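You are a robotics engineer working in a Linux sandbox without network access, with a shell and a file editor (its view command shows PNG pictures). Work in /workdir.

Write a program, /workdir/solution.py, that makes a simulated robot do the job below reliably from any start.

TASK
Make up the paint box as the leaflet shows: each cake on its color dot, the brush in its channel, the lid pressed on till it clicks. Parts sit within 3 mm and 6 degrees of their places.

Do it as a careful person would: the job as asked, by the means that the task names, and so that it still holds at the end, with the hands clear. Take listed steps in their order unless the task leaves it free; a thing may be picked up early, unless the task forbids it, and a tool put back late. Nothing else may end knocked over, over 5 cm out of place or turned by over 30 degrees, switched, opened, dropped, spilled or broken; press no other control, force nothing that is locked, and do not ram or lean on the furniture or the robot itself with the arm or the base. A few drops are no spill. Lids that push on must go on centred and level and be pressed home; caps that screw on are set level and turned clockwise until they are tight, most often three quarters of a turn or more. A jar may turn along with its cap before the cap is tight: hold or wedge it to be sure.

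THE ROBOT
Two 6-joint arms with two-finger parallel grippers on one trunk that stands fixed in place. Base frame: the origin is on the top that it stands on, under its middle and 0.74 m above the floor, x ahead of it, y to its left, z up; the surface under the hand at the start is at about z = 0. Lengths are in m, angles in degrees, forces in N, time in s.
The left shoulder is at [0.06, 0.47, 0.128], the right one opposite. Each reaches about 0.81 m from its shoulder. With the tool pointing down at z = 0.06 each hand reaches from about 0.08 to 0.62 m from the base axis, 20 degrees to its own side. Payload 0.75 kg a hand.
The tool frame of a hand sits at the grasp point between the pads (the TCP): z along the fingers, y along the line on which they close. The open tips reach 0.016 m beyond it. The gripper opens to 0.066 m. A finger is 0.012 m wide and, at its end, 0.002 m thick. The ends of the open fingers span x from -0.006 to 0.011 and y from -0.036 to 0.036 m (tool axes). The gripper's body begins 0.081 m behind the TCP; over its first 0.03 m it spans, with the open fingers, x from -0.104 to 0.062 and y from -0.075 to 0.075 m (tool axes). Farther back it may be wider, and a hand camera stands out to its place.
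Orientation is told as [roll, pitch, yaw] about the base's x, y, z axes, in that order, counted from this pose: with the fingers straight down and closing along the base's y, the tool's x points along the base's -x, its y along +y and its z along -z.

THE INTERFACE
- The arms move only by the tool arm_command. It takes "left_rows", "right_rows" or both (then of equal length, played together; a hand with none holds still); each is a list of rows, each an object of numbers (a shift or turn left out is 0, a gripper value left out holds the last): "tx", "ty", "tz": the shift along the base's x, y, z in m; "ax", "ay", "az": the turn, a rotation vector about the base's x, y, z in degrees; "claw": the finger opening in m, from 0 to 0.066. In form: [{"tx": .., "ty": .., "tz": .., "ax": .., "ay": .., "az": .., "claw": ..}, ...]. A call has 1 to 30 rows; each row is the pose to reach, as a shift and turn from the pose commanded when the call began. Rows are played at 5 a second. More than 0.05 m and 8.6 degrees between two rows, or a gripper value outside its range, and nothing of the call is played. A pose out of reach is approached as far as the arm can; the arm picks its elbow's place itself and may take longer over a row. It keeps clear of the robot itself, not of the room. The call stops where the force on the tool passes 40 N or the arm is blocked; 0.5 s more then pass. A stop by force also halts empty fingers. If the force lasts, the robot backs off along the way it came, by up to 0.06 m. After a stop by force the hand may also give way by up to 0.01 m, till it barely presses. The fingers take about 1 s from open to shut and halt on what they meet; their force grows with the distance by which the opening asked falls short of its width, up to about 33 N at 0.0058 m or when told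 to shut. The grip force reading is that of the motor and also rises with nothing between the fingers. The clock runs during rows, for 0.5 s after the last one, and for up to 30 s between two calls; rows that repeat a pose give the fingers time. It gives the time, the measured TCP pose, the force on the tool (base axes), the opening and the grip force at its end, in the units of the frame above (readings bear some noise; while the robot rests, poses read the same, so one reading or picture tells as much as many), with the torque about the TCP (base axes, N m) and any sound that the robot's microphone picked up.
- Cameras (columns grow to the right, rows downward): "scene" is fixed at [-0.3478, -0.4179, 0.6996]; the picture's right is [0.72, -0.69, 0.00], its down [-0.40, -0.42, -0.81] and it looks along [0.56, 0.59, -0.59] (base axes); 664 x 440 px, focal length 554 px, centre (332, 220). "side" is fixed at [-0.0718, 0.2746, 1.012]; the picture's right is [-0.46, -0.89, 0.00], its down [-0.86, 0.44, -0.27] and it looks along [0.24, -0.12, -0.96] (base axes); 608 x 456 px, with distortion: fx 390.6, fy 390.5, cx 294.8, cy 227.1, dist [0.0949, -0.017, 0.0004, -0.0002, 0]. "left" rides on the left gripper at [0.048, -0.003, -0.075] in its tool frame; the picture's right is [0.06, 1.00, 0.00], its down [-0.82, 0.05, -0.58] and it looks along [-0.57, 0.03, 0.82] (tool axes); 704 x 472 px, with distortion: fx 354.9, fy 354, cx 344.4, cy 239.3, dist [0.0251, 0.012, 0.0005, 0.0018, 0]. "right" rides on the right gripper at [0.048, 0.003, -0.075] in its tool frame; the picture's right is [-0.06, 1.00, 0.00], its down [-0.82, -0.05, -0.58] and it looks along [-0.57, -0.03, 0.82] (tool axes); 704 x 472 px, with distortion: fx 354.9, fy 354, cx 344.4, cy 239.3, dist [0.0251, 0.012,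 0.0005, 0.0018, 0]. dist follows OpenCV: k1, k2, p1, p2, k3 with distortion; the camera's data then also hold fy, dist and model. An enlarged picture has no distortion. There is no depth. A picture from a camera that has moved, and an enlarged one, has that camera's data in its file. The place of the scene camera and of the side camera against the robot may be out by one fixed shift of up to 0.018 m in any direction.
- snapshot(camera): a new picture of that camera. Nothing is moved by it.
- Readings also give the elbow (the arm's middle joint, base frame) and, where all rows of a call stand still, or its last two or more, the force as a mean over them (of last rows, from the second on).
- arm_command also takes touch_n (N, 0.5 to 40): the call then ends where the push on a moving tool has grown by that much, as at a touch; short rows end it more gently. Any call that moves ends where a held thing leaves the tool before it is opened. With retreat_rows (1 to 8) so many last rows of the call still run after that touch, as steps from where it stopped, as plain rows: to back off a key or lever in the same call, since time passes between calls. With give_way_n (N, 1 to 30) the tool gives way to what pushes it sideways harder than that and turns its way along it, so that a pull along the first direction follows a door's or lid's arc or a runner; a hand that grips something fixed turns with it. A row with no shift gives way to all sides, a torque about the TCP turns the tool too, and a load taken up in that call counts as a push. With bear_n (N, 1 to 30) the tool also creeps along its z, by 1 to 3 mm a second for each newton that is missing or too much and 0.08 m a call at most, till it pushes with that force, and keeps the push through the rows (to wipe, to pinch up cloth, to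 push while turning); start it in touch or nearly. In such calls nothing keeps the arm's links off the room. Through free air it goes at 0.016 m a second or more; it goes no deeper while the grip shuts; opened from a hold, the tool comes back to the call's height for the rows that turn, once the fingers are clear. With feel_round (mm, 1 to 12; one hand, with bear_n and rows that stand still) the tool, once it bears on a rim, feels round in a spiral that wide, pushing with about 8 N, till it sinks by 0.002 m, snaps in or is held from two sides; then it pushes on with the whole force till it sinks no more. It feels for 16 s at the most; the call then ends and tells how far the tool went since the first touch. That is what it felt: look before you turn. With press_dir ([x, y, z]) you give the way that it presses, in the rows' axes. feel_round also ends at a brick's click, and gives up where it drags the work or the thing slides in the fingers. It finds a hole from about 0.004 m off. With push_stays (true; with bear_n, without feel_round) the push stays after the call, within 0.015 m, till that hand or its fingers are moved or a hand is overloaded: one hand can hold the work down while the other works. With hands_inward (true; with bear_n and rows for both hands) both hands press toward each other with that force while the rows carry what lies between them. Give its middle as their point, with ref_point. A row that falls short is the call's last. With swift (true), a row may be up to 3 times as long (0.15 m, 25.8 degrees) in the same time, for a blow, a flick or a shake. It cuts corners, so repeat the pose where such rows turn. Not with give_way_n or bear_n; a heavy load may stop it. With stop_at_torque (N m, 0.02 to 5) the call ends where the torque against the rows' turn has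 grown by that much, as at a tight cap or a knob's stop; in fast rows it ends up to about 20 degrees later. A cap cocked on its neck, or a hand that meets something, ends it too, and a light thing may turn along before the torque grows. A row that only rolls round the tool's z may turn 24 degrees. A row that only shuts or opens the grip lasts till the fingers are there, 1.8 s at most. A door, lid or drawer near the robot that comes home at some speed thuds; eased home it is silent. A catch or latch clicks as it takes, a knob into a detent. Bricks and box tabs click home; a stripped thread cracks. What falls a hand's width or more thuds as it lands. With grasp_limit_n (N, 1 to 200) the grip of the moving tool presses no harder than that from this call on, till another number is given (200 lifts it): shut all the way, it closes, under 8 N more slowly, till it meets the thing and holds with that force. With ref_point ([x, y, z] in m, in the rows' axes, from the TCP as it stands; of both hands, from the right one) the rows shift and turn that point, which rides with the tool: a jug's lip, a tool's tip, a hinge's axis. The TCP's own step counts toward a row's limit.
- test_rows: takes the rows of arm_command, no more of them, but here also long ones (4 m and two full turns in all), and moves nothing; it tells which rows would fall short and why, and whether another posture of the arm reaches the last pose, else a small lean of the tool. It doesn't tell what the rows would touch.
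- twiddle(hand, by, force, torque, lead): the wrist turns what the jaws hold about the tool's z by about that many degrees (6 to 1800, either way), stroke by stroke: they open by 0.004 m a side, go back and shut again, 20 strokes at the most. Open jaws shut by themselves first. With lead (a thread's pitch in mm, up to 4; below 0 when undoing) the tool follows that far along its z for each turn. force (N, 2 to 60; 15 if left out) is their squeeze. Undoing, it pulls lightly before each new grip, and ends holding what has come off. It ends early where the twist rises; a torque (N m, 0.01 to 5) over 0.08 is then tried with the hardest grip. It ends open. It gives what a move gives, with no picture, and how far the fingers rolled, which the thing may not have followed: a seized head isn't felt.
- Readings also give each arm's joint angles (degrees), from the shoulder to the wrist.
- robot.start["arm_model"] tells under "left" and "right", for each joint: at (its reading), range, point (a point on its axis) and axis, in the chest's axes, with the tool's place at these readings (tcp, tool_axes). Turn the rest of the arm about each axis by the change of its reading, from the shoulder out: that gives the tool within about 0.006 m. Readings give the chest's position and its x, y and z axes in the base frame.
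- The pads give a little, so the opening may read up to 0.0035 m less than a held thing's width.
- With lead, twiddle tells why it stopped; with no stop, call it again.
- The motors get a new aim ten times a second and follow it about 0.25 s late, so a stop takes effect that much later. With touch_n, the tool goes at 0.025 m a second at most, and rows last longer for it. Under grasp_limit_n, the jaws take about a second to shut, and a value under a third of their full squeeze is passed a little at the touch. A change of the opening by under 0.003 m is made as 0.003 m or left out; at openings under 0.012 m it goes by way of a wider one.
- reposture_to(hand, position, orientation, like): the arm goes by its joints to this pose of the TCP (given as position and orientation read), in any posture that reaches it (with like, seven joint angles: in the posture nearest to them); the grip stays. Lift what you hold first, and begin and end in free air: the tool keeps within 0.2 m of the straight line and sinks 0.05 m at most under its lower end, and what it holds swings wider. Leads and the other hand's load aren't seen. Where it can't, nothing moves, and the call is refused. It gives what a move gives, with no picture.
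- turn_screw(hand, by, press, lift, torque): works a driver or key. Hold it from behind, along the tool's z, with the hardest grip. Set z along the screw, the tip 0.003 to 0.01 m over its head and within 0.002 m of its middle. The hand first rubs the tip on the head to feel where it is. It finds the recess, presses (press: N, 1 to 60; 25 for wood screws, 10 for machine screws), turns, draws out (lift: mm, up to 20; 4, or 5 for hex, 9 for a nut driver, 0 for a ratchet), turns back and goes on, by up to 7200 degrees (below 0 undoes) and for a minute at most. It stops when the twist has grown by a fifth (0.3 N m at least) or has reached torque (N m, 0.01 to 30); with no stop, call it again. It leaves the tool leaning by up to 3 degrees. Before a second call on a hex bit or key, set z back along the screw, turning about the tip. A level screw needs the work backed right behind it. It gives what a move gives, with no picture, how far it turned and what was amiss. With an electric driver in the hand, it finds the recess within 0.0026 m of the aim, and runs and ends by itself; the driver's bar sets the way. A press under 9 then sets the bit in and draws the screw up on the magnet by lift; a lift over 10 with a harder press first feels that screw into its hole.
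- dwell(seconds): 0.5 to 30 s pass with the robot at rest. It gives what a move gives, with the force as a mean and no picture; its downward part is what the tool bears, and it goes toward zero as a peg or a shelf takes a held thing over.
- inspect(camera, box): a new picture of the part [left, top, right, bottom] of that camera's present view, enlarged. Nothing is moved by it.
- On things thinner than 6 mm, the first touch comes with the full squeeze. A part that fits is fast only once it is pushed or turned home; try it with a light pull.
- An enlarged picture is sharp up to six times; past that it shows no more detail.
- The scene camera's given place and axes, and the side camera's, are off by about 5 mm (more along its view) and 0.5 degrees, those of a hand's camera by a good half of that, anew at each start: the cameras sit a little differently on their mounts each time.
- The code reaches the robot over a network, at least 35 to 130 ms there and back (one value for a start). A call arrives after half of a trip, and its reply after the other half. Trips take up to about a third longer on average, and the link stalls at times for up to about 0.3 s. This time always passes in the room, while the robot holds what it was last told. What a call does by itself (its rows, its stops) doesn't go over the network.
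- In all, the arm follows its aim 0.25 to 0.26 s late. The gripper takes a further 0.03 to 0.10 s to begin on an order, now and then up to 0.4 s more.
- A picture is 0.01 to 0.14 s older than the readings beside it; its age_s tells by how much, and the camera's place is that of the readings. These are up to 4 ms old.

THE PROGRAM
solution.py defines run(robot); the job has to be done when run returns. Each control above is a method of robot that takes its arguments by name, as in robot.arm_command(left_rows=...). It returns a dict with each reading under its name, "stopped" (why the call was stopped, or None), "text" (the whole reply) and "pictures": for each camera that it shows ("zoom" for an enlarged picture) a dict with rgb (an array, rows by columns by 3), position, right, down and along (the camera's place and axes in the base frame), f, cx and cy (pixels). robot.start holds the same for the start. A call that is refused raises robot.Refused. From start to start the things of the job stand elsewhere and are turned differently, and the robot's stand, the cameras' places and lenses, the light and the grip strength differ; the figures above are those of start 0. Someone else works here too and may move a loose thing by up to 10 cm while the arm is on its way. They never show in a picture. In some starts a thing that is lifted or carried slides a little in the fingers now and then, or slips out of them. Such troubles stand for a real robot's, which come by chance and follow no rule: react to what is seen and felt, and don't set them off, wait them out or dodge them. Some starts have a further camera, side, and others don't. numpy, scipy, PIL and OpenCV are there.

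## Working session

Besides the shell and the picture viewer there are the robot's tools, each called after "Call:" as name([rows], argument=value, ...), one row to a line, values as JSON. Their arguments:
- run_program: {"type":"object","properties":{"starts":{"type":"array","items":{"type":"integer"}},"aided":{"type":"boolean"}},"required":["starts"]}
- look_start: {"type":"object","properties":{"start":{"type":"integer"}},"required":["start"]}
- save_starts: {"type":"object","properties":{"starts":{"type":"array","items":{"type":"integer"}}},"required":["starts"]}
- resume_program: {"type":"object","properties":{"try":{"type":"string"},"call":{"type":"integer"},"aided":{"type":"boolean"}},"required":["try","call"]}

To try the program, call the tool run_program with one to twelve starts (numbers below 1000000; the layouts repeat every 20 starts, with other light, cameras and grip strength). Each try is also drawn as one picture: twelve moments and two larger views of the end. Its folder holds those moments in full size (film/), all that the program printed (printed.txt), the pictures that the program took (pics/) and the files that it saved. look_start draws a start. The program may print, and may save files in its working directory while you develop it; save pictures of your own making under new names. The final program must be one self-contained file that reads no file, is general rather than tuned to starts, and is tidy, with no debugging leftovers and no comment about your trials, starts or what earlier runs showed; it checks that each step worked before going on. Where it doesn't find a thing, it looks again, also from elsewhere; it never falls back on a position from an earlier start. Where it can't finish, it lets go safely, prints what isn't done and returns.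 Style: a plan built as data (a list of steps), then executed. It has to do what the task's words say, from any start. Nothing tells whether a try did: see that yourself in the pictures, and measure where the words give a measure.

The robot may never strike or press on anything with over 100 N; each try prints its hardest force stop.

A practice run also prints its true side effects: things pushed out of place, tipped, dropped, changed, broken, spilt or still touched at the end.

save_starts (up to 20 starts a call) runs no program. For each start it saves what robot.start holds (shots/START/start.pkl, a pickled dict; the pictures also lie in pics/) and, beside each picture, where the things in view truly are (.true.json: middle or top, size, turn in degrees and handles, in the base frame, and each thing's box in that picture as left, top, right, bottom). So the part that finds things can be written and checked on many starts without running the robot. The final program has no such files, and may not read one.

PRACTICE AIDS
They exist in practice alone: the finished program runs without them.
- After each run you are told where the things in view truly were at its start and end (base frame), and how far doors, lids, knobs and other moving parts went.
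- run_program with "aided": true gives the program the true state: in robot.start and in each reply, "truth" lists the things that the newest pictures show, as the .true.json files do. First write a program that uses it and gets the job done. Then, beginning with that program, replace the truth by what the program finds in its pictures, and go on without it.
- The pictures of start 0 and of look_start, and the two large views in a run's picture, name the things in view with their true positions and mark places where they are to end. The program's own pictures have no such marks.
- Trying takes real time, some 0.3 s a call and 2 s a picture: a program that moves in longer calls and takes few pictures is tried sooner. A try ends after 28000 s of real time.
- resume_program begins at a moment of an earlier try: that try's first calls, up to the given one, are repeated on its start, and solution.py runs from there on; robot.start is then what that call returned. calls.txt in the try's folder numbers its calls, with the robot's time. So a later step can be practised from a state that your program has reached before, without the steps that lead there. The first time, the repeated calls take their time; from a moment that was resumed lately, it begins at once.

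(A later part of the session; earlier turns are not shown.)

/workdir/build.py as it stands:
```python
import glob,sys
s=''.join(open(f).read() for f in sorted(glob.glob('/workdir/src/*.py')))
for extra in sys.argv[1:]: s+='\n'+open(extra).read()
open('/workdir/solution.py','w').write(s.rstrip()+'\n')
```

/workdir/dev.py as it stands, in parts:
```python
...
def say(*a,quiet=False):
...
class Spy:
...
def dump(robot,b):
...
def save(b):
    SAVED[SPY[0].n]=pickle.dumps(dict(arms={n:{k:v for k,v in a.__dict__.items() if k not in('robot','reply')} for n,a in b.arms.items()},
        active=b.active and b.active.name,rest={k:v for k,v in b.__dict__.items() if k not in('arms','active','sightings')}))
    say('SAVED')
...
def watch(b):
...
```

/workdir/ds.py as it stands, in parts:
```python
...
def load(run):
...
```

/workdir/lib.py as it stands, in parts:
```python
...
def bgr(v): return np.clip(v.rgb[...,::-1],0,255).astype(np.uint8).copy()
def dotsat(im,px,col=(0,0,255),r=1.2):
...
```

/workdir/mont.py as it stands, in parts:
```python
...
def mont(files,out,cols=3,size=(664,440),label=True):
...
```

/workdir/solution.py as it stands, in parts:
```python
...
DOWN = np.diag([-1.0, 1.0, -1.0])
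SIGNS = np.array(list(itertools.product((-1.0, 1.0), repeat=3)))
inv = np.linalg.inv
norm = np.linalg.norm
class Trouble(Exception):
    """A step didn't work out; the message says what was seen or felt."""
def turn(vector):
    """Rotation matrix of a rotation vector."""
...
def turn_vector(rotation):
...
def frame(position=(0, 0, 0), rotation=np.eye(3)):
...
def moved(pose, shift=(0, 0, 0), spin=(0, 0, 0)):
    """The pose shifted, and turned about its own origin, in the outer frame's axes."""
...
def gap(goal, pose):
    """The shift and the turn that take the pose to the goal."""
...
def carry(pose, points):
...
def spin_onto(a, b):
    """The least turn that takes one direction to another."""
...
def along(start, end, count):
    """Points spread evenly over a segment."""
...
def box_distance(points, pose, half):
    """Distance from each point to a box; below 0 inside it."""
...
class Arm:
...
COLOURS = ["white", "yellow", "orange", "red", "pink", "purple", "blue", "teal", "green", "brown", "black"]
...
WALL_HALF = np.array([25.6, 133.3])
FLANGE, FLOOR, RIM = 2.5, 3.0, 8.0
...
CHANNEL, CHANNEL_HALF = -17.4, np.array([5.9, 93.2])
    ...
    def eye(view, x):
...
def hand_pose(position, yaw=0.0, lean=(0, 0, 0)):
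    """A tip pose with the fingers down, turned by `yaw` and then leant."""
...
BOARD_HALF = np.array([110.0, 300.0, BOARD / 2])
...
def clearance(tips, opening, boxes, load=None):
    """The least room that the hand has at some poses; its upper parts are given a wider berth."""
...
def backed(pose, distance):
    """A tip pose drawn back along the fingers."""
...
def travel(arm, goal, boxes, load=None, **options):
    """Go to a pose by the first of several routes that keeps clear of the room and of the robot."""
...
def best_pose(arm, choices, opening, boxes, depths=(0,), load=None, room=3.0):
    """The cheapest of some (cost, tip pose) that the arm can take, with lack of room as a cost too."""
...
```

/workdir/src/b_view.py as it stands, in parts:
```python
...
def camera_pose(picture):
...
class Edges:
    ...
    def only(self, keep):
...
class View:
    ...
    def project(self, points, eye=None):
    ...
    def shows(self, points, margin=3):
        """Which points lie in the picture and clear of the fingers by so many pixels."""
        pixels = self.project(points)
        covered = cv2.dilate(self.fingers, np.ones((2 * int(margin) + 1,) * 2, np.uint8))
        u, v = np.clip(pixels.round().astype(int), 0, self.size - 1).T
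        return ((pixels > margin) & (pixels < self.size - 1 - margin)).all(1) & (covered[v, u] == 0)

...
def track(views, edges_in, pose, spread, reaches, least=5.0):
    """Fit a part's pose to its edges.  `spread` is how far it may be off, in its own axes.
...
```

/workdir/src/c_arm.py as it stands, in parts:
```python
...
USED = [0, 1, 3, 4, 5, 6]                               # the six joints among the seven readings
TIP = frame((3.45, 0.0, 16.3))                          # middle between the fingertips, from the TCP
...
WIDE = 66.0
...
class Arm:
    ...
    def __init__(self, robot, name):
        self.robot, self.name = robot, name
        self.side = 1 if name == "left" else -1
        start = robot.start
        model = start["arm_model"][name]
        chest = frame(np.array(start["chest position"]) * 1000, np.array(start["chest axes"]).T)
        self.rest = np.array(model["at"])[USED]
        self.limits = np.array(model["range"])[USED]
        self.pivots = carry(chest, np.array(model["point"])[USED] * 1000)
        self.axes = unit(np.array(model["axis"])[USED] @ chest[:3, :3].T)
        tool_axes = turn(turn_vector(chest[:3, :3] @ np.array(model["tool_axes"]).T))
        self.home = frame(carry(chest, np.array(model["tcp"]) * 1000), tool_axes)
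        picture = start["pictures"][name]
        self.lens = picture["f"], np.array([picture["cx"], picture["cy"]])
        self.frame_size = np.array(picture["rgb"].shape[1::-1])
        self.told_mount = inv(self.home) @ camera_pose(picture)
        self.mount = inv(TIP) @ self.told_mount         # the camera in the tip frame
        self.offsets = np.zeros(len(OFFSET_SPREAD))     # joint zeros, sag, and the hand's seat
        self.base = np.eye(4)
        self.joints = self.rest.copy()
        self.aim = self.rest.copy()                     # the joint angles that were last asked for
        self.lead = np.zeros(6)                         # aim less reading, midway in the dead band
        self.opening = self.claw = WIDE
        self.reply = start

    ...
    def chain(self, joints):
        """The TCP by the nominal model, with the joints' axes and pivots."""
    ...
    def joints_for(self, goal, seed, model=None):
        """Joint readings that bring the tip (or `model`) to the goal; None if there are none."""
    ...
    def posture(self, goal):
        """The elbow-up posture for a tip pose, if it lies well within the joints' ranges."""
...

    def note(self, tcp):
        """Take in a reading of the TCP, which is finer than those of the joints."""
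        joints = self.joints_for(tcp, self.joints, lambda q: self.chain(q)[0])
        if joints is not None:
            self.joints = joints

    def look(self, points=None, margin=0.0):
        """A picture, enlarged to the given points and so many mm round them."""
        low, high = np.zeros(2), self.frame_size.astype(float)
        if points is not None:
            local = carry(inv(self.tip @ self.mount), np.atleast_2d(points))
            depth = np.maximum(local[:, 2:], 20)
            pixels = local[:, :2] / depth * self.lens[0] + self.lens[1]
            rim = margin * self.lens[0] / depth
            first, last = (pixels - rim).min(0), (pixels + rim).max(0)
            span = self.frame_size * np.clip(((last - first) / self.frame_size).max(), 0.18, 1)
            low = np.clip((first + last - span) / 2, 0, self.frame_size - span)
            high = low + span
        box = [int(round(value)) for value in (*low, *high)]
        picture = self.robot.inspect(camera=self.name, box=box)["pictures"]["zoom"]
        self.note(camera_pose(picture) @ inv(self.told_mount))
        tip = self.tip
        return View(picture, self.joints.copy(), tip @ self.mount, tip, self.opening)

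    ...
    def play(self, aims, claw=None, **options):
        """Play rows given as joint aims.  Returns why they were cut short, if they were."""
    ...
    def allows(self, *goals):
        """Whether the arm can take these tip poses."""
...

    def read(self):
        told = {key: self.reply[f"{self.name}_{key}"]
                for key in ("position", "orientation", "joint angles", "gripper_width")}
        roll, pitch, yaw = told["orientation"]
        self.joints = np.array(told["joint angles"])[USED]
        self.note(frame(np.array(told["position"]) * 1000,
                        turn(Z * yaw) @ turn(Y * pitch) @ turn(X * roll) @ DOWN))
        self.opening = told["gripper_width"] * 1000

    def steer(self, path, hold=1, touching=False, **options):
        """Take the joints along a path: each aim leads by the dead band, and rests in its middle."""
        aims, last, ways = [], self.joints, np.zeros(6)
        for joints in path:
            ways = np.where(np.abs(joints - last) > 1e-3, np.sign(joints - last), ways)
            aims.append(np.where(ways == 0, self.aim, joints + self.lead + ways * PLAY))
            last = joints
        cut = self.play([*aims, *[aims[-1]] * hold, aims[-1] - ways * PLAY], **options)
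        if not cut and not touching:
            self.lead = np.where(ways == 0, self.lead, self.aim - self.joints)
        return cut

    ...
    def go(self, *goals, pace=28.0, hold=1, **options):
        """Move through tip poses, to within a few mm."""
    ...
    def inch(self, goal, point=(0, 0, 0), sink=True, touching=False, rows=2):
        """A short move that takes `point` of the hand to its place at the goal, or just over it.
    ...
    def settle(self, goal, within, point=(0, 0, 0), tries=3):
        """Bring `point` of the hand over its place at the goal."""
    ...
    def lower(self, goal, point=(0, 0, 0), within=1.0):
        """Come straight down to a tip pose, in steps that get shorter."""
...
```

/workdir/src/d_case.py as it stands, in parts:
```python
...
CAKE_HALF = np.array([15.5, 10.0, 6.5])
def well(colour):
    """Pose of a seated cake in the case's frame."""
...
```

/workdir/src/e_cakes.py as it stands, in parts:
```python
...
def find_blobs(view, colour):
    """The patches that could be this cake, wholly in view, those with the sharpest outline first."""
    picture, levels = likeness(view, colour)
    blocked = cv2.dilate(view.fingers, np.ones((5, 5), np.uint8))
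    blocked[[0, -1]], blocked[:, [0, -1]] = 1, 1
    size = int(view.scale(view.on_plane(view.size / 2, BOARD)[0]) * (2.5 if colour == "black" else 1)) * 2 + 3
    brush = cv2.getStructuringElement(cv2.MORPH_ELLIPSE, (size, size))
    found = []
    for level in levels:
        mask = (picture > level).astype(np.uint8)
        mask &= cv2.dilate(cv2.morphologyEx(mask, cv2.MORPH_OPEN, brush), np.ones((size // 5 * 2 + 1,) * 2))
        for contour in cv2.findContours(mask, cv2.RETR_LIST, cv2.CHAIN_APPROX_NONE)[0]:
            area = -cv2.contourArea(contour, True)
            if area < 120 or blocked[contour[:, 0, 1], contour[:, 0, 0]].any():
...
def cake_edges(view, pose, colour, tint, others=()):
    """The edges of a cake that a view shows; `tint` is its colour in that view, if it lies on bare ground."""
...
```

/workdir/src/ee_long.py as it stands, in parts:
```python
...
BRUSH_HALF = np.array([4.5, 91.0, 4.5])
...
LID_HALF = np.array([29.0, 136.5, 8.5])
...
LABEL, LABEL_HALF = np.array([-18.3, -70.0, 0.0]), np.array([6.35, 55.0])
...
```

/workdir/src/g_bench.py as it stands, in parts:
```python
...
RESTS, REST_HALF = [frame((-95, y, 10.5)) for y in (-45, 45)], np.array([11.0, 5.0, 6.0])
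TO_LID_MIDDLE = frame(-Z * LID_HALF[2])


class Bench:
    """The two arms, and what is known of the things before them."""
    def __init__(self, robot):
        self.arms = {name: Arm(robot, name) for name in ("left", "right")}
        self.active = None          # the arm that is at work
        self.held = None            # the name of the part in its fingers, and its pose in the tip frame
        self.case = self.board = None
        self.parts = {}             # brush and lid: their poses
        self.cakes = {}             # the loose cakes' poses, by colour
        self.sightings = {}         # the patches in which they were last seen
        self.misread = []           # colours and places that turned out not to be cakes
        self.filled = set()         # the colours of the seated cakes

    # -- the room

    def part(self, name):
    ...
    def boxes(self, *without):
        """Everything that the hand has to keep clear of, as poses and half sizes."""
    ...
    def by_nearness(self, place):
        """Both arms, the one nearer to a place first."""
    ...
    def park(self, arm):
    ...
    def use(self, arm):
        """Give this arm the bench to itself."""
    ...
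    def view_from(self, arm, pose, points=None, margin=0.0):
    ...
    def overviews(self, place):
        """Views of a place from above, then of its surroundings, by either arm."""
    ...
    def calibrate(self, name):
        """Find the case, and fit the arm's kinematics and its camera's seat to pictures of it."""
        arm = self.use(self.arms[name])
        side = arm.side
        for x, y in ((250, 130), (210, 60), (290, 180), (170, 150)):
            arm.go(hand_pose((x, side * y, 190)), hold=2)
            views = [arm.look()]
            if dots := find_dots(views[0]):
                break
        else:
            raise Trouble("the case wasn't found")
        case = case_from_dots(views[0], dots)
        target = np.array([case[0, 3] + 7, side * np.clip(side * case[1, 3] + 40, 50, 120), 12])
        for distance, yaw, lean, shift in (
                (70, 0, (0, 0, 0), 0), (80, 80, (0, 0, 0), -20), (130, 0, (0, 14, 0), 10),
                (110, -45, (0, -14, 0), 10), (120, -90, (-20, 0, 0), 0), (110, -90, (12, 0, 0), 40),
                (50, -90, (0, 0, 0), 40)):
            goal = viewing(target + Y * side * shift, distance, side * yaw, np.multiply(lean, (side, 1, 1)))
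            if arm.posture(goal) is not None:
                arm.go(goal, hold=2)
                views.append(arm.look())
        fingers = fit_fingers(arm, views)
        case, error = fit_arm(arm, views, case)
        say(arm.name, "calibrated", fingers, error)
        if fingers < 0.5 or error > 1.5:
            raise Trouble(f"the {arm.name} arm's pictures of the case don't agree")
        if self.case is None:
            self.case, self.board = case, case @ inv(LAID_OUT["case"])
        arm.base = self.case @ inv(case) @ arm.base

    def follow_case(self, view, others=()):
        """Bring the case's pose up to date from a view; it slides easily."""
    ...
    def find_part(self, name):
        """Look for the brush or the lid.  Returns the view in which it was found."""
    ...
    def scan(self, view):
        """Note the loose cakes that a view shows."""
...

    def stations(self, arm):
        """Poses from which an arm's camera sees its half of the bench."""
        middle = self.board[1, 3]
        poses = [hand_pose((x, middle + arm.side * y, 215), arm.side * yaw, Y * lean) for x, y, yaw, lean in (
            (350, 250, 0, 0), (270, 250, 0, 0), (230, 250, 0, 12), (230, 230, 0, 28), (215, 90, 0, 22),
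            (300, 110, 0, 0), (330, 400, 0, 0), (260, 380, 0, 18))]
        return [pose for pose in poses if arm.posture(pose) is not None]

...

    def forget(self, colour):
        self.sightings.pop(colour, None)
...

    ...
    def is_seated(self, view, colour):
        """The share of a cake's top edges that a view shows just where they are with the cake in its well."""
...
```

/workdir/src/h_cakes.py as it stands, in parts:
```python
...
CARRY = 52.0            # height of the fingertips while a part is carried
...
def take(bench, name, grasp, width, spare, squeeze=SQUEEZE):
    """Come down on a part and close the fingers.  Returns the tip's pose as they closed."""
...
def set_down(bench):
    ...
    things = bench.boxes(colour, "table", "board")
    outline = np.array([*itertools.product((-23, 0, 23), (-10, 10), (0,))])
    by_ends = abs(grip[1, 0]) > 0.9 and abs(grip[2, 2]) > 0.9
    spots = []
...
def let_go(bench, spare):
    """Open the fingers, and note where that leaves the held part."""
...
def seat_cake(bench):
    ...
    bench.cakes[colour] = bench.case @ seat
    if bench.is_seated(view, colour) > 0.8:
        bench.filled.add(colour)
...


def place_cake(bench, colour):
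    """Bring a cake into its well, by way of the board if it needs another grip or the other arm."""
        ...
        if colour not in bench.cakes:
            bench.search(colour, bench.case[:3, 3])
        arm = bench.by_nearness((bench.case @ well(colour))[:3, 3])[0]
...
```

View /workdir/v/a.png

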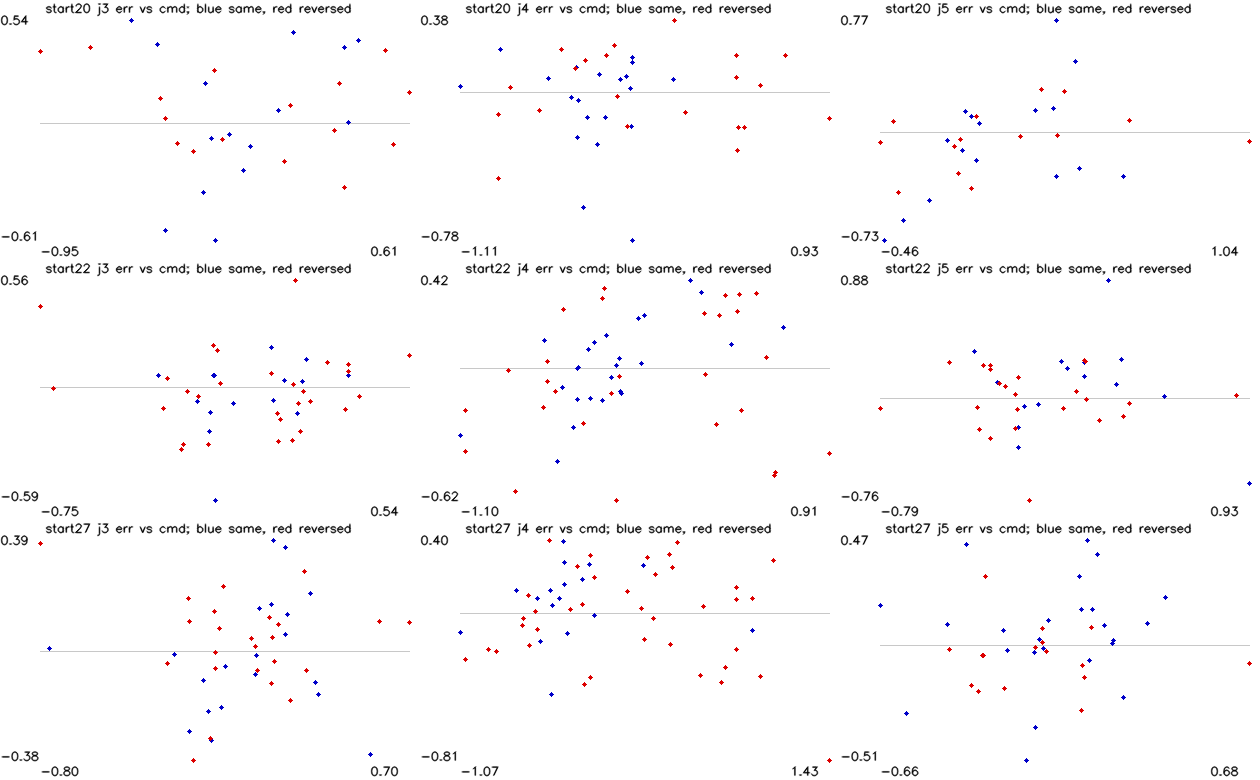

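```bash
cd /workdir && python3 - <<'EOF'
def sub(path,old,new,count=1):
    s=open(path).read(); assert s.count(old)>=1,(path,old[:60]); open(path,'w').write(s.replace(old,new) if count==0 else s.replace(old,new,count))
def between(path,a,b,new):
    s=open(path).read(); i=s.index(a); j=s.index(b,i); open(path,'w').write(s[:i]+new+s[j:])
A='src/c_arm.py'
sub(A,'''        self.told_mount = inv(self.home) @ camera_pose(picture)
        self.mount = inv(TIP) @ self.told_mount         # the camera in the tip frame
''','''        self.mount = inv(self.home @ TIP) @ camera_pose(picture)        # the camera in the tip frame
''')
sub(A,'''        self.note(camera_pose(picture) @ inv(self.told_mount))
''','')
between(A,'    def note(self, tcp):','    def look(','''    def read(self):
        """Take in the last reply; its reading of the TCP is finer than those of the joints."""
        told = {key: self.reply[f"{self.name}_{key}"]
                for key in ("position", "orientation", "joint angles", "gripper_width")}
        roll, pitch, yaw = told["orientation"]
        tcp = frame(np.array(told["position"]) * 1000, turn(Z * yaw) @ turn(Y * pitch) @ turn(X * roll) @ DOWN)
        rough = np.array(told["joint angles"])[USED]
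        fine = self.joints_for(tcp, rough, lambda joints: self.chain(joints)[0])
        self.joints = rough if fine is None else fine
        self.opening = told["gripper_width"] * 1000

''')
s=open(A).read(); i=s.index('    def read(self):\n        told'); j=s.index('    def steer('); open(A,'w').write(s[:i]+s[j:])
G='src/g_bench.py'
between(G,'    def stations(self, arm):','    def forget(','''    def sweep(self, arm, interest):
        """Views of an arm's half of the bench, each covering as much of interest as there is left."""
        cells = carry(self.board, AREA)
        poses = [hand_pose((x, self.board[1, 3] + arm.side * y, 205), arm.side * yaw, Y * lean)
                 for x, y, yaw, lean in itertools.product(range(190, 400, 40), range(60, 420, 70),
                                                          (0, 60, -60, 120, -120), (0, 15))]
        local = np.array([carry(inv(pose), cells) for pose in poses])
        view = self.open_views[arm.name]
        sights = view.shows(carry(view.tip, local.reshape(-1, 3)), 28).reshape(len(poses), -1)
        sights &= norm(local - arm.mount[:3, 3], axis=2) < 400
        interest = interest * (arm.side * AREA[:, 1] > -40)
        for _ in poses:
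            gains = sights @ interest
            best = gains.argmax()
            if gains[best] < 1:
                return
            if clearance([poses[best]], WIDE, self.boxes()) > 10 and arm.allows(poses[best]):
                yield self.view_from(arm, poses[best])
                interest = interest * (1 - 0.9 * sights[best])
                self.unseen *= 1 - 0.9 * sights[best]
            sights[best] = False

    def survey(self, name):
        on_board = np.exp(-(box_distance(AREA, np.eye(4), BOARD_HALF).clip(0) / 50) ** 2)
        for view in itertools.islice(self.sweep(self.arms[name], on_board), 4):
            self.scan(view)

    def search(self, colour, near=None):
        """Look round till the cake shows: near a place, where no picture has been yet, then anywhere."""
        self.forget(colour)
        arms, rounds = list(self.arms.values()), [(self.unseen, 3), (np.ones(len(AREA)), 7)]
        if near is not None:
            arms = self.by_nearness(near)
            distances = norm((carry(self.board, AREA) - near)[:, :2], axis=1)
            rounds.insert(0, (4 * np.exp(-(distances / 80) ** 2), 3))
        for (interest, count), arm in itertools.product(rounds, arms):
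            for view in itertools.islice(self.sweep(arm, interest), count):
                self.scan(view)
                if colour in self.cakes:
                    return
        self.misread.clear()
        raise Trouble(f"the {colour} cake wasn't found")

''')
sub(G,'''TO_LID_MIDDLE = frame(-Z * LID_HALF[2])
''','''TO_LID_MIDDLE = frame(-Z * LID_HALF[2])
AREA = np.array([*itertools.product(range(-240, 181, 20), range(-440, 441, 20), [5.0])])    # where cakes may lie
''')
sub(G,'''        self.filled = set()         # the colours of the seated cakes
''','''        self.filled = set()         # the colours of the seated cakes
        self.unseen = np.ones(len(AREA))
        self.open_views = {}        # for each arm, a whole picture with the fingers open
''')
sub(G,'''        arm.base = self.case @ inv(case) @ arm.base
''','''        arm.base = self.case @ inv(case) @ arm.base
        self.open_views[name] = views[0]
''')
H='src/h_cakes.py'
sub(H,"bench.search(colour, bench.case[:3, 3])","bench.search(colour)")
sub(H,"outline = np.array([*itertools.product((-23, 0, 23), (-10, 10), (0,))])","outline = np.array([*itertools.product((-23, -11, 0, 11, 23), (-10, 0, 10), (-6, 6))])")
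sub(H,'''    by_ends = abs(grip''','''    alike_part = {"red": (bench.part("brush"), BRUSH_HALF + 14),
                  "purple": (bench.part("lid") @ frame(LABEL), np.r_[LABEL_HALF, 0] + 20)}
    things += [alike_part[colour]] if colour in alike_part else []
    by_ends = abs(grip''')
sub(H,"if bench.is_seated(view, colour) > 0.8:","if bench.is_seated(view, colour) > 0.77:")
sub('src/e_cakes.py','''(2.5 if colour == "black" else 1)) * 2 + 3''','''{"black": 2.5, "red": 4.5}.get(colour, 1)) * 2 + 3''')
sub('src/b_view.py','''        return ((pixels > margin)''','''        return ((pixels > margin)''')
EOF
cat > src/i_brush.py <<'EOF'
# ------------------------------------------------------------------ placing the brush

BRUSH_SEAT = frame((CHANNEL, 0, FLOOR + BRUSH_HALF[2]))
BRUSH_LINE = along(-Y * BRUSH_HALF, Y * BRUSH_HALF, 12)


def refit(bench, name, views, spread):
    """Fit the brush or the lid to fresh views, starting from its known pose."""
    pose, share = track(views, EDGES[name], bench.parts[name], spread, (4, 2, 1, 0.6), 5)
    say("  refit", name, gap(pose, bench.parts[name]), share)
    if share < 0.55:
        raise Trouble(f"the {name} wasn't at its place any more")
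    bench.parts[name] = pose
    return pose


def check_long_grip(bench):
    """See how the held brush or lid sits between the fingers; it can slide and swing along them."""
    arm, (name, grip) = bench.active, bench.held
    view, best = arm.look(), (None, 0.0)
    for shift, swing in itertools.product((0, -6, 6), (0, -4, 4, -8, 8)):
        guess = view.tip @ moved(grip, X * shift, Y * swing)
        fit = track([view], EDGES[name], guess, [0.4, 3, 2, 2, 0.3, 0.5], (4, 2, 1, 0.6), 5)
        best = max(best, fit, key=lambda each: each[1])
        if best[1] > 0.8:
            break
    say("  grip", name, gap(inv(view.tip) @ best[0], grip), best[1], arm.opening)
    if best[1] < 0.5:
        raise Trouble(f"the {name} isn't seen between the fingers")
    bench.held = name, inv(view.tip) @ best[0]
    return view


def pick_long(bench, name, grips, over_case, width, spare):
    """Take the brush or the lid with one of some (cost, pose of the tip against it), and lift it."""
    first = bench.find_part(name)
    part = bench.parts[name]
    for arm in bench.by_nearness(part[:3, 3] + (bench.case[:3, 3] - part[:3, 3]) / 2):
        choices = [(cost, part @ grip) for cost, grip in grips if arm.posture(over_case @ grip) is not None]
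        grasp = best_pose(arm, choices, width + spare, bench.boxes(name), (0, 15, 38), room=2.5)
        if grasp is not None:
            break
    else:
        raise Trouble(f"the {name} can't be reached")
    grip = inv(part) @ grasp
    views = [first] * (arm is bench.active) + [bench.view_from(arm, backed(grasp, 38))]
    refit(bench, name, views[-1:], [2, 2, 1, 0.5, 0.3, 1])
    part = bench.parts[name]
    grip = inv(take(bench, name, part @ grip, width, spare)) @ part
    bench.held = name, moved(grip, -Y * grip[1, 3], spin_onto(grip[:3, 0], Y * np.sign(grip[1, 0])))
    arm.go(moved(arm.tip, Z * 12), moved(arm.tip, Z * max(CARRY - arm.tip[2, 3], 20)), pace=14, hold=2)
    check_long_grip(bench)


def see_case(bench):
    """Look at the whole case from above."""
    for view in itertools.islice(bench.overviews(bench.case[:3, 3]), 3):
        try:
            bench.follow_case(view)
            return view
        except Trouble:
            pass
    raise Trouble("the case wasn't found")


def place_brush(bench):
    see_case(bench)
    grips = [(0.5 * (yaw < 0) + ((y + 20) / 25) ** 2 + (roll / 15) ** 2 + (pitch / 15) ** 2,
              hand_pose((0, y, 0), yaw, X * pitch + Y * roll) @ frame(Z * 3))
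             for yaw, y, roll, pitch in itertools.product((90, -90), (-20, 0, 20), (0, 15, -15), (0, 12, -12, 24, -24))]
    pick_long(bench, "brush", grips, bench.case @ BRUSH_SEAT, 2 * BRUSH_HALF[0], 14)
    arm = bench.active

    def over(height):
        """The tip pose with the brush so far over the rim, the fingers leaning away from the cakes."""
        level = bench.case @ frame((CHANNEL - 0.8, 0, RIM + BRUSH_HALF[2] + height)) @ inv(bench.held[1])
        roll = math.degrees(math.asin(level[:3, 2] @ bench.case[:3, 0]))
        return bench.case @ frame((CHANNEL - 0.8, 0, RIM + BRUSH_HALF[2] + height), turn(Y * (roll - 18))) @ inv(bench.held[1])

    travel(arm, over(32), bench.boxes("brush"), carry(bench.held[1], BRUSH_LINE))
    arm.go(over(17), hold=2)
    check_long_grip(bench)
    say("  hover", gap(over(17), arm.tip))
    arm.settle(over(0), 1.2)
    arm.lower(over(0), within=0.8)
    arm.settle(over(0), 0.9)
    say("  over", gap(over(0), arm.tip))
    let_go(bench, 7)
    arm.go(backed(arm.tip, 14), backed(arm.tip, 45), pace=14)
    bench.parts["brush"] = bench.case @ BRUSH_SEAT
    view = see_case(bench)
    pose, share = track([view], brush_edges, bench.parts["brush"], [2, 3, 1, 0.5, 0.01, 1], (4, 2, 1, 0.6), 5)
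    say("BRUSH", gap(inv(bench.case) @ pose, BRUSH_SEAT), share)


EOF
cat > src/j_lid.py <<'EOF'
# ------------------------------------------------------------------ putting on the lid

LID_SEAT = frame((0, 0, FLANGE + 2 * LID_HALF[2]))
LID_INSIDE = WALL_HALF + 0.8
LID_TILT = (4.0, 0.7)   # as it goes on: about its length and about its width


def put_lid(bench):
    see_case(bench)
    grips = [((pitch / 15) ** 2 + 0.1 * (yaw > 0), hand_pose((0, 0, -10), yaw, X * pitch))
             for yaw, pitch in itertools.product((90, -90), (0, 10, -10, 20, -20, 30, -30))]
    pick_long(bench, "lid", grips, bench.case @ LID_SEAT, 2 * LID_HALF[0], 8)
    arm = bench.active
    toward = np.array([-1, arm.side])
    low = np.r_[toward * LID_INSIDE, -2 * LID_HALF[2]]
    tilt = turn(Y * toward[0] * LID_TILT[0]) @ turn(X * -toward[1] * LID_TILT[1])

    def dipped(outset, height):
        """The tip pose with the lid's low corner so far outside the case's corner and over its rim."""
        corner = np.r_[toward * (WALL_HALF + outset), RIM + height]
        return bench.case @ frame(corner, tilt) @ frame(-low) @ inv(bench.held[1])

    def state():
        lid = inv(bench.case) @ arm.tip @ bench.held[1]
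        corner = carry(lid, low)
        return np.r_[toward * corner[:2] - WALL_HALF, corner[2] - RIM, turn_vector(lid[:3, :3])]

    travel(arm, dipped(2.2, 30), bench.boxes("lid"), carry(bench.held[1] @ TO_LID_MIDDLE, SIGNS * LID_HALF), pace=16)
    arm.go(dipped(2.2, 16), hold=2)
    check_long_grip(bench)
    point = carry(bench.held[1], low * (1, 0, 1))
    say("  hover", state())
    arm.settle(dipped(2.2, 0), 1.0, point)
    arm.inch(dipped(2.2, 4), point)
    arm.settle(dipped(2.2, 0), 0.8, point)
    say("  near", state())
    check_long_grip(bench)
    for depth in (4, 4.5, 6):
        arm.inch(dipped(2.2, -depth), point, touching=True, rows=3)
        say("  dipped", state(), arm.reply[arm.name + "_wrist_force"])
        if state()[2] < -3:
            break
    arm.look()
    beyond = np.array([0.7, 0.7])
    for _ in range(5):
        arm.inch(dipped(-beyond, 0), point, sink=False, touching=True)
        say("  slid", state(), arm.reply[arm.name + "_wrist_force"])
        if state()[:2].max() < -0.2:
            break
        beyond = np.where(state()[:2] < -0.2, 0.3 - state()[:2], beyond + 0.5 + np.minimum(state()[:2], 1.5))
    arm.look()
    let_go(bench, 9)
    arm.look()
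    arm.go(backed(arm.tip, 14), backed(arm.tip, 40), pace=14, hold=2)
    bench.parts["lid"] = bench.case @ LID_SEAT
    see_lid(bench, arm.look())
    see_lid(bench, next(bench.overviews(bench.case[:3, 3])))


def see_lid(bench, view):
    pose, share = track([view], lid_edges, bench.parts["lid"], [3, 3, 3, 1, 4, 1], (4, 2, 1, 0.6), 4)
    say("LID", gap(inv(bench.case) @ pose, LID_SEAT), share)


def press_lid(bench):
    for y in (0, 95, -95):
        spot = bench.case @ LID_SEAT @ frame(Y * y)
        arm = bench.use(bench.by_nearness(spot[:3, 3])[0])
        tip = spot @ hand_pose((0, 0, 0), -90 * arm.side)
        travel(arm, moved(tip, Z * 30), bench.boxes(), claw=36)
        arm.go(moved(tip, Z * 14))
        arm.lower(moved(tip, Z * 3))
        say("  press", y, gap(tip, arm.tip))
        for force in (8, 16, 24):
            arm.play([arm.aim] * 10, bear_n=force)
            say("  pressed", force, gap(tip, arm.tip), arm.reply[arm.name + "_wrist_force"])
        arm.aim = arm.joints + arm.lead
        arm.go(moved(tip, Z * 45))
    see_lid(bench, next(bench.overviews(bench.case[:3, 3])))


EOF
cat >> src/ee_long.py <<'EOF'
EDGES = {"brush": brush_edges, "lid": lid_edges}


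EOF
cat > x6.py <<'EOF'
def run(robot):
    robot=Spy(robot); b=Bench(robot); watch(b)
    try:
        for name in b.arms:
            b.calibrate(name); b.survey(name)
        b.find_part('brush'); b.find_part('lid')
        say('found',sorted(b.cakes))
        for c in [COLOURS[k] for k in (0,1,2,3,10,9,8,7,6,5,4)]:
          for k in range(3):
            try: place_cake(b,c); break
            except Trouble as t:
                say('TROUBLE',t)
                if b.held: let_go(b,10)
                b.active.go(moved(b.active.tip,Z*30))
        save(b)
        place_brush(b); save(b)
        put_lid(b); save(b)
        press_lid(b)
        b.park(b.active)
    except Exception: say(traceback.format_exc()); print(traceback.format_exc()[-600:])
    finally: dump(robot,b)
EOF
sed -i "s/if k not in('arms','active','sightings')/if k not in('arms','active','sightings','open_views')/" dev.py
python3 build.py dev.py x6.py && python3 -c "import ast;ast.parse(open('/workdir/solution.py').read())"
```

```text
(no output)
```

Call:
run_program(starts=[20,27], aided=true)

```text
start 20: the program ran to its end; ended at 128 s after 249 calls; force stops 0; side effects: none; picture: runs/019_start20/film.png
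truly, at the start (base frame, m): paint cake middle [0.091, 0.337, 0.007], turned -145.0 degrees; paint cake middle [0.27, -0.166, 0.016], turned 0.0 degrees; paint cake middle [0.278, 0.285, 0.016], turned 56.0 degrees; paint cake middle [0.405, -0.245, 0.011], turned -31.0 degrees; paint cake middle [0.401, -0.189, 0.016], turned 3.0 degrees; paint cake middle [0.2, 0.255, 0.016], turned -142.0 degrees; paint cake middle [0.281, -0.243, 0.011], turned -53.0 degrees; paint cake middle [0.362, 0.26, 0.016], turned -86.0 degrees; paint cake middle [0.242, -0.116, 0.016], turned 61.0 degrees; paint cake middle [0.384, 0.383, 0.007], turned -98.0 degrees; paint cake middle [0.397, 0.306, 0.016], turned 51.0 degrees; paint brush middle [0.202, 0.07, 0.022], turned -90.0 degrees; paint case lid middle [0.363, 0.07, 0.018], turned -90.0 degrees; paint case middle [0.272, 0.07, 0.013], turned -90.0 degrees; paint kit board middle [0.297, 0.07, 0.011], turned -90.0 degrees; timer battery middle [0.36, -0.317, 0.029], turned -90.0 degrees
truly, at the end (base frame, m): paint cake middle [0.091, 0.337, 0.007], turned -145.0 degrees; paint cake middle [0.27, -0.166, 0.016], turned 0.0 degrees; paint cake middle [0.278, 0.285, 0.016], turned 56.0 degrees; paint cake middle [0.405, -0.245, 0.011], turned -31.0 degrees; paint cake middle [0.401, -0.189, 0.016], turned 3.0 degrees; paint cake middle [0.2, 0.255, 0.016], turned -142.0 degrees; paint cake middle [0.281, -0.243, 0.011], turned -53.0 degrees; paint cake middle [0.362, 0.26, 0.016], turned -86.0 degrees; paint cake middle [0.242, -0.116, 0.016], turned 61.0 degrees; paint cake middle [0.384, 0.383, 0.007], turned -98.0 degrees; paint cake middle [0.397, 0.306, 0.016], turned 51.0 degrees; paint brush middle [0.202, 0.07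, 0.022], turned -90.0 degrees; paint case lid middle [0.363, 0.07, 0.018], turned -90.0 degrees; day cup middle [0.21, -0.397, 0.015], turned -90.0 degrees; day cup middle [0.28, -0.375, 0.015], turned -90.0 degrees; day cup middle [0.21, -0.324, 0.015], turned -90.0 degrees
^^^^^^^^^^^^^^^^^^^^^^^^^^^^^^^^^^^^^^^^^^
  File "solution.py", line 504, in go
    raise Trouble(f"the {self.name} hand was stopped: {stopped}")
<run_path>.Trouble: the left hand was stopped: out of reach

During handling of the above exception, another exception occurred:

Traceback (most recent call last):
  File "solution.py", line 1817, in run
    b.active.go(moved(b.active.tip,Z*30))
    ~~~~~~~~~~~^^^^^^^^^^^^^^^^^^^^^^^^^^
  File "solution.py", line 504, in go
    raise Trouble(f"the {self.name} hand was stopped: {stopped}")
<run_path>.Trouble: the left hand was stopped: out of reach

start 27: the program ran to its end; ended at 842 s after 728 calls; force stops 0; side effects: pb brush is still touched; picture: runs/019_start27/film.png
truly, at the start (base frame, m): paint cake middle [0.198, 0.314, 0.016], turned 153.0 degrees; paint cake middle [0.362, -0.17, 0.016], turned -89.0 degrees; paint cake middle [0.381, 0.252, 0.016], turned 59.0 degrees; paint cake middle [0.214, -0.138, 0.016], turned 16.0 degrees; paint cake middle [0.246, -0.236, 0.016], turned -119.0 degrees; paint cake middle [0.292, 0.27, 0.016], turned -87.0 degrees; paint cake middle [0.276, -0.289, 0.012], turned -18.0 degrees; paint cake middle [0.286, 0.337, 0.01], turned 179.0 degrees; paint cake middle [0.188, -0.294, 0.011], turned 118.0 degrees; paint cake middle [0.3, 0.208, 0.016], turned 121.0 degrees; paint cake middle [0.211, 0.172, 0.016], turned 74.0 degrees; paint brush middle [0.202, 0.02, 0.022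], turned -90.0 degrees; paint case lid middle [0.363, 0.02, 0.018], turned -90.0 degrees; paint case middle [0.272, 0.02, 0.013], turned -90.0 degrees; paint kit board middle [0.297, 0.02, 0.011], turned -90.0 degrees; paint box leaflet middle [0.547, 0.022, 0.133], turned -96.0 degrees
truly, at the end (base frame, m): paint cake middle [0.272, 0.142, 0.019], turned 93.0 degrees; paint cake middle [0.273, 0.118, 0.019], turned -87.0 degrees; paint cake middle [0.274, 0.094, 0.019], turned 92.0 degrees; paint cake middle [0.275, 0.07, 0.019], turned -87.0 degrees; paint cake middle [0.277, 0.046, 0.019], turned -88.0 degrees; paint cake middle [0.278, 0.022, 0.019], turned -87.0 degrees; paint cake middle [0.279, -0.002, 0.019], turned -87.0 degrees; paint cake middle [0.28, -0.026, 0.019], turned 93.0 degrees; paint cake middle [0.281, -0.05, 0.019], turned -87.0 degrees; paint cake middle [0.282, -0.074, 0.019], turned -88.0 degrees; paint cake middle [0.284, -0.098, 0.019], turned 93.0 degrees; paint brush middle [0.2, 0.024, 0.048], turned -90.0 degrees; paint case lid middle [0.363, 0.02, 0.018], turned -90.0 degrees; paint case middle [0.271, 0.021, 0.013], turned -87.0 degrees; paint kit board middle [0.297, 0.02, 0.011], turned -90.0 degrees; day cup middle [0.21, -0.374, 0.015], turned -90.0 degrees
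Traceback (most recent call last):
  File "solution.py", line 1819, in run
    place_brush(b); save(b)
    ~~~~~~~~~~~^^^
  File "solution.py", line 1652, in place_brush
    travel(arm, over(32), bench.boxes("brush"), carry(bench.held[1], BRUSH_LINE))
    ~~~~~~^^^^^^^^^^^^^^^^^^^^^^^^^^^^^^^^^^^^^^^^^^^^^^^^^^^^^^^^^^^^^^^^^^^^^^^
  File "solution.py", line 1031, in travel
    path = arm.route(stops, 20)
  File "solution.py", line 486, in route
    raise Trouble(f"the {self.name} hand can't reach {goal[:3, 3].round()}")
<run_path>.Trouble: the left hand can't reach [253.   3.  50.]
```

```bash
cd /workdir && sed -n 1,200p runs/019_start20/log.txt | cut -c1-330 | grep -v "fall short" | head -20; grep -c "fall short" runs/019_start20/log.txt; grep "fall short" runs/019_start20/log.txt | sed 's/.*row [0-9]*: //' | cut -c1-40 | sort | uniq -c | sort -rn | head -5; echo; grep -E "TROUBLE|SEATED|find |arm_command|set down|SAVED|refit|grip brush|slid|sunk" runs/019_start27/log.txt | cut -c1-125 | sed 's/SEATED? \([a-z]*\) \[[^]]*\]/S \1/'; tail -22 runs/019_start27/log.txt | head -8
```

```text
  17|  7 left calibrated 0.99 0.32
  51| 19 right calibrated 0.99 0.30
  73| 24   find brush [201.72 68.32 20.81 0.02 0.00 -0.15] 0.98
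  77| 25   find lid [361.90 68.22 26.51 0.09 -1.09 -0.29] 0.95
  77| 25 found ['black', 'blue', 'brown', 'green', 'orange', 'pink', 'purple', 'red', 'teal', 'yellow']
  82| 26 white left [87.54 335.22 6.11]
 114| 27   see white [89.42 333.67 7.29] tilt 0.01 score 0.70
 247| 28   see white [89.63 334.16 5.32] tilt 6.35 score 0.75
 248| 28    [arm_command] left hand out of reach, approached as far as the arm can: row 1 (row 1: the arm would meet the robot's body; short by 0.004 m and 1.0 degrees)
 248| 28 TROUBLE the left hand was stopped: out of reach
 249| 28    [arm_command] left hand out of reach, approached as far as the arm can: row 2 (row 2: the arm would meet the robot's body; short by 0.01 m and 0.0 degrees)
 249| 28 Traceback (most recent call last):
  File "solution.py", line 1813, in run
    try: place_cake(b,c); break
         ~~~~~~~~~~^^^^^
  File "solution.py", line 1564, in place_cake
    pick_cake(bench, colour)
    ~~~~~~~~~^^^^^^^^^^^^^^^
  File "solution.py", line 1397, in pick_cake
    grip = inv(take(bench, f"{colour} cake", grasp, 2 * CAKE_HALF[axis], 11)) @ fresh
156
    108 the arm would meet the robot's body; sho
     46 joint 6 at its end (1 is at the shoulder
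      2 the arm can't take that pose from this p

  74| 24   find brush [201.28 22.85 21.19 0.02 0.00 -0.16] 1.00
  78| 25   find lid [361.90 21.35 26.63 -0.13 -0.90 -0.26] 0.95
 103| 29   slid [-1.29 -0.22 -3.03] [0.70 -2.00 -1.10]
 104| 29   sunk [-0.52 0.26 -3.47] [1.00 -0.90 -0.90]
 107| 30   S white 0.93
 124| 33   set down [225.51 12.05 15.50] lean 0.76 tilt 0.00
 158| 38   slid [-0.86 0.95 -4.13] [-0.30 -0.90 -0.70]
 159| 38   slid [-2.31 -2.10 -4.34] [0.40 -0.90 -1.10]
 160| 38   sunk [-3.26 -1.51 -4.87] [0.60 0.30 -0.50]
 163| 39   S yellow 0.98
 185| 42   set down [218.56 262.09 16.26] lean 9.95 tilt 5.00
 219| 47   slid [0.14 0.78 -4.08] [-0.60 -0.20 0.10]
 220| 47   slid [-0.11 -2.34 -4.16] [0.80 0.10 -0.20]
 221| 47   sunk [-0.90 -2.25 -5.03] [-0.10 1.20 -0.70]
 224| 48   S orange 0.96
 241| 51   set down [313.46 1.69 15.50] lean 1.05 tilt 0.00
 274| 56   slid [-0.12 -0.01 -4.16] [1.10 -1.20 -0.60]
 275| 56   sunk [0.31 -0.17 -4.28] [-0.20 -0.40 -0.10]
 278| 57   S red 0.83
 293| 60   set down [225.51 12.05 15.50] lean 1.36 tilt 0.00
 329| 65   slid [1.52 0.41 -3.67] [-1.20 -0.60 -0.30]
 330| 65   slid [0.64 -0.07 -3.87] [-0.80 0.90 2.00]
 331| 65   slid [-1.68 0.19 -3.79] [-1.80 -0.70 3.20]
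 332| 65   sunk [-1.80 0.23 -3.90] [-1.30 -0.30 1.10]
 335| 66   S black 0.58
 354| 70 TROUBLE the pictures of the black cake don't agree
 371| 74 TROUBLE the pictures of the black cake don't agree
 388| 78 TROUBLE the pictures of the black cake don't agree
 406| 81   set down [225.55 22.05 15.50] lean 1.54 tilt 0.00
 442| 86   slid [0.39 -1.14 -3.74] [2.10 3.20 0.40]
 443| 86   slid [-0.51 -2.71 -4.16] [1.40 0.80 0.00]
 444| 86   sunk [-1.13 -3.21 -4.39] [0.70 0.20 0.30]
 447| 87   S brown 0.79
 476| 91   set down [336.67 -188.41 16.98] lean 24.41 tilt 10.00
 508| 95 TROUBLE the right hand has no clear way to [282. -47.  59.]
 533| 99   slid [1.41 0.41 -3.67] [1.40 1.70 0.10]
 534| 99   slid [-0.91 -0.76 -3.88] [-1.00 -0.20 -1.40]
 535| 99   sunk [-0.54 -1.19 -4.34] [-1.20 -2.40 -1.00]
 538|100   S green 0.92
 559|103   set down [366.72 301.46 18.25] lean 38.70 tilt 20.00
 590|108   slid [-0.90 -2.00 -4.44] [-1.80 3.80 0.20]
 591|108   sunk [-0.76 -1.77 -5.16] [0.50 -0.20 3.00]
 594|109   S teal 0.94
 628|113   slid [0.84 0.50 -4.35] [-2.80 -2.90 -1.40]
 629|113   slid [-0.97 -1.57 -4.12] [-3.00 -2.60 -0.80]
 630|113   sunk [-1.17 -1.34 -5.94] [-2.40 -2.60 -0.50]
 633|114   S blue 0.98
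 656|118   slid [0.00 0.25 -2.97] [-0.90 2.60 -1.10]
 657|118   sunk [-0.11 -0.02 -3.05] [-0.20 1.10 -0.70]
 660|119   S purple 1.00
 687|123   slid [-0.41 0.14 -4.54] [-0.60 -2.50 -0.50]
 690|124   S pink 0.98
 690|124 SAVED
 717|126   find brush [201.71 22.32 20.63 0.02 0.00 -0.12] 0.97
 721|127   refit brush [-0.86 0.86 1.59 0.26 -0.00 -0.12] 1.00
 728|128   grip brush [0.31 -0.05 -1.53 0.00 0.82 0.05] 1.00 8.30
 706|124    [test_rows] left hand would fall short: row 1 (row 1: the arm would meet the other arm; short by 0.028 m and 2.0 degrees; 
 710|125   case [0.33 -0.22 0.18 -0.01 -0.00 0.04] 0.77
 711|125    [test_rows] left hand would fall short: row 1 (row 1: the arm would meet the other arm; short by 0.06 m and 0.0 degrees; n
 717|126   find brush [201.71 22.32 20.63 0.02 0.00 -0.12] 0.97
 721|127   refit brush [-0.86 0.86 1.59 0.26 -0.00 -0.12] 1.00
 725|127   grasp off [0.47 0.05 -1.02 -0.85 -0.49 0.01] lean 0.28 reach 487.74
 726|127   held 8.30
 728|128   grip brush [0.31 -0.05 -1.53 0.00 0.82 0.05] 1.00 8.30
```

```bash
cd /workdir && cat > t.py <<'EOF'
exec(open('ds.py').read())
d,arms=load('runs/019_start27')
ims=[]
for i,c in ((66,'black'),(87,'brown'),(57,'red')):
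    e=d['log'][i]; v=view(e); st=d['log'][i+1]['state']; im=bgr(v)
    seat=st['case']@well(c)
    ed=cake_edges(v,seat,c,None,[(st['case']@well(o),CAKE_HALF) for o in st['filled']-{c}]); ed=ed.only(ed.points[:,2]>0)
    dotsat(im,v.project(carry(seat,ed.points)),(0,255,255)); ims.append(im)
for i in (67,68,69): ims.append(bgr(view(d['log'][i])))
mont(ims,'v/a.png',3,(600,402))
EOF
python3 t.py; awk -F'|' '$1>=335 && $1<=356' runs/019_start27/log.txt | cut -c1-150; awk -F'|' '$1>=495 && $1<=509' runs/019_start27/log.txt | cut -c1-170
```

```text
 335| 66   case [3.67 -1.32 -0.06 -0.02 -0.01 1.76] 0.90
 335| 66   SEATED? black [-0.10 -0.19 -0.01 0.00 -0.00 1.42] 0.58
 335| 66 black right [285.06 -89.95 18.16]
 339| 67   see black [280.40 -89.65 27.37] tilt 0.09 score 0.79
 343| 68   see black [282.79 -90.15 22.34] tilt 8.00 score 0.75
 348| 69   see black [285.57 -87.76 28.70] tilt 34.63 score 0.58
 354| 70   see black [287.12 -87.08 28.35] tilt 24.02 score 0.60
 354| 70 TROUBLE the pictures of the black cake don't agree
 355| 70 black right [287.12 -87.08 28.35]
 495| 94   see green [338.04 -190.37 17.21] tilt 0.23 score 1.01
 499| 94   grasp off [0.67 0.56 -0.62 1.05 -0.90 0.09] lean 0.23 reach 394.11
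 500| 94   held 30.00
 502| 95   grip [-0.04 -0.05 2.09] [-0.60 -0.05 2.00 -0.01 -0.05 0.01] 0.98
 503| 95    [test_rows] right hand would fall short: row 15 (row 15: joint 6 at its end (1 is at the shoulder); short by 0.006 m and 1
 504| 95    [test_rows] right hand would fall short: row 16, 17 (row 16: joint 6 at its end (1 is at the shoulder); short by 0.006 m a
 505| 95    [test_rows] right hand would fall short: row 17, 18 (row 17: joint 6 at its end (1 is at the shoulder); short by 0.006 m a
 506| 95    [test_rows] right hand would fall short: row 17, 18, 19 (row 17: joint 6 at its end (1 is at the shoulder); short by 0.006
 507| 95    [test_rows] right hand would fall short: row 18, 19, 20, 21 (row 18: joint 6 at its end (1 is at the shoulder); short by 0
 508| 95    [test_rows] right hand would fall short: row 20, 21, 22, 23, 24 (row 20: joint 6 at its end (1 is at the shoulder); short 
 508| 95 TROUBLE the right hand has no clear way to [282. -47.  59.]
```

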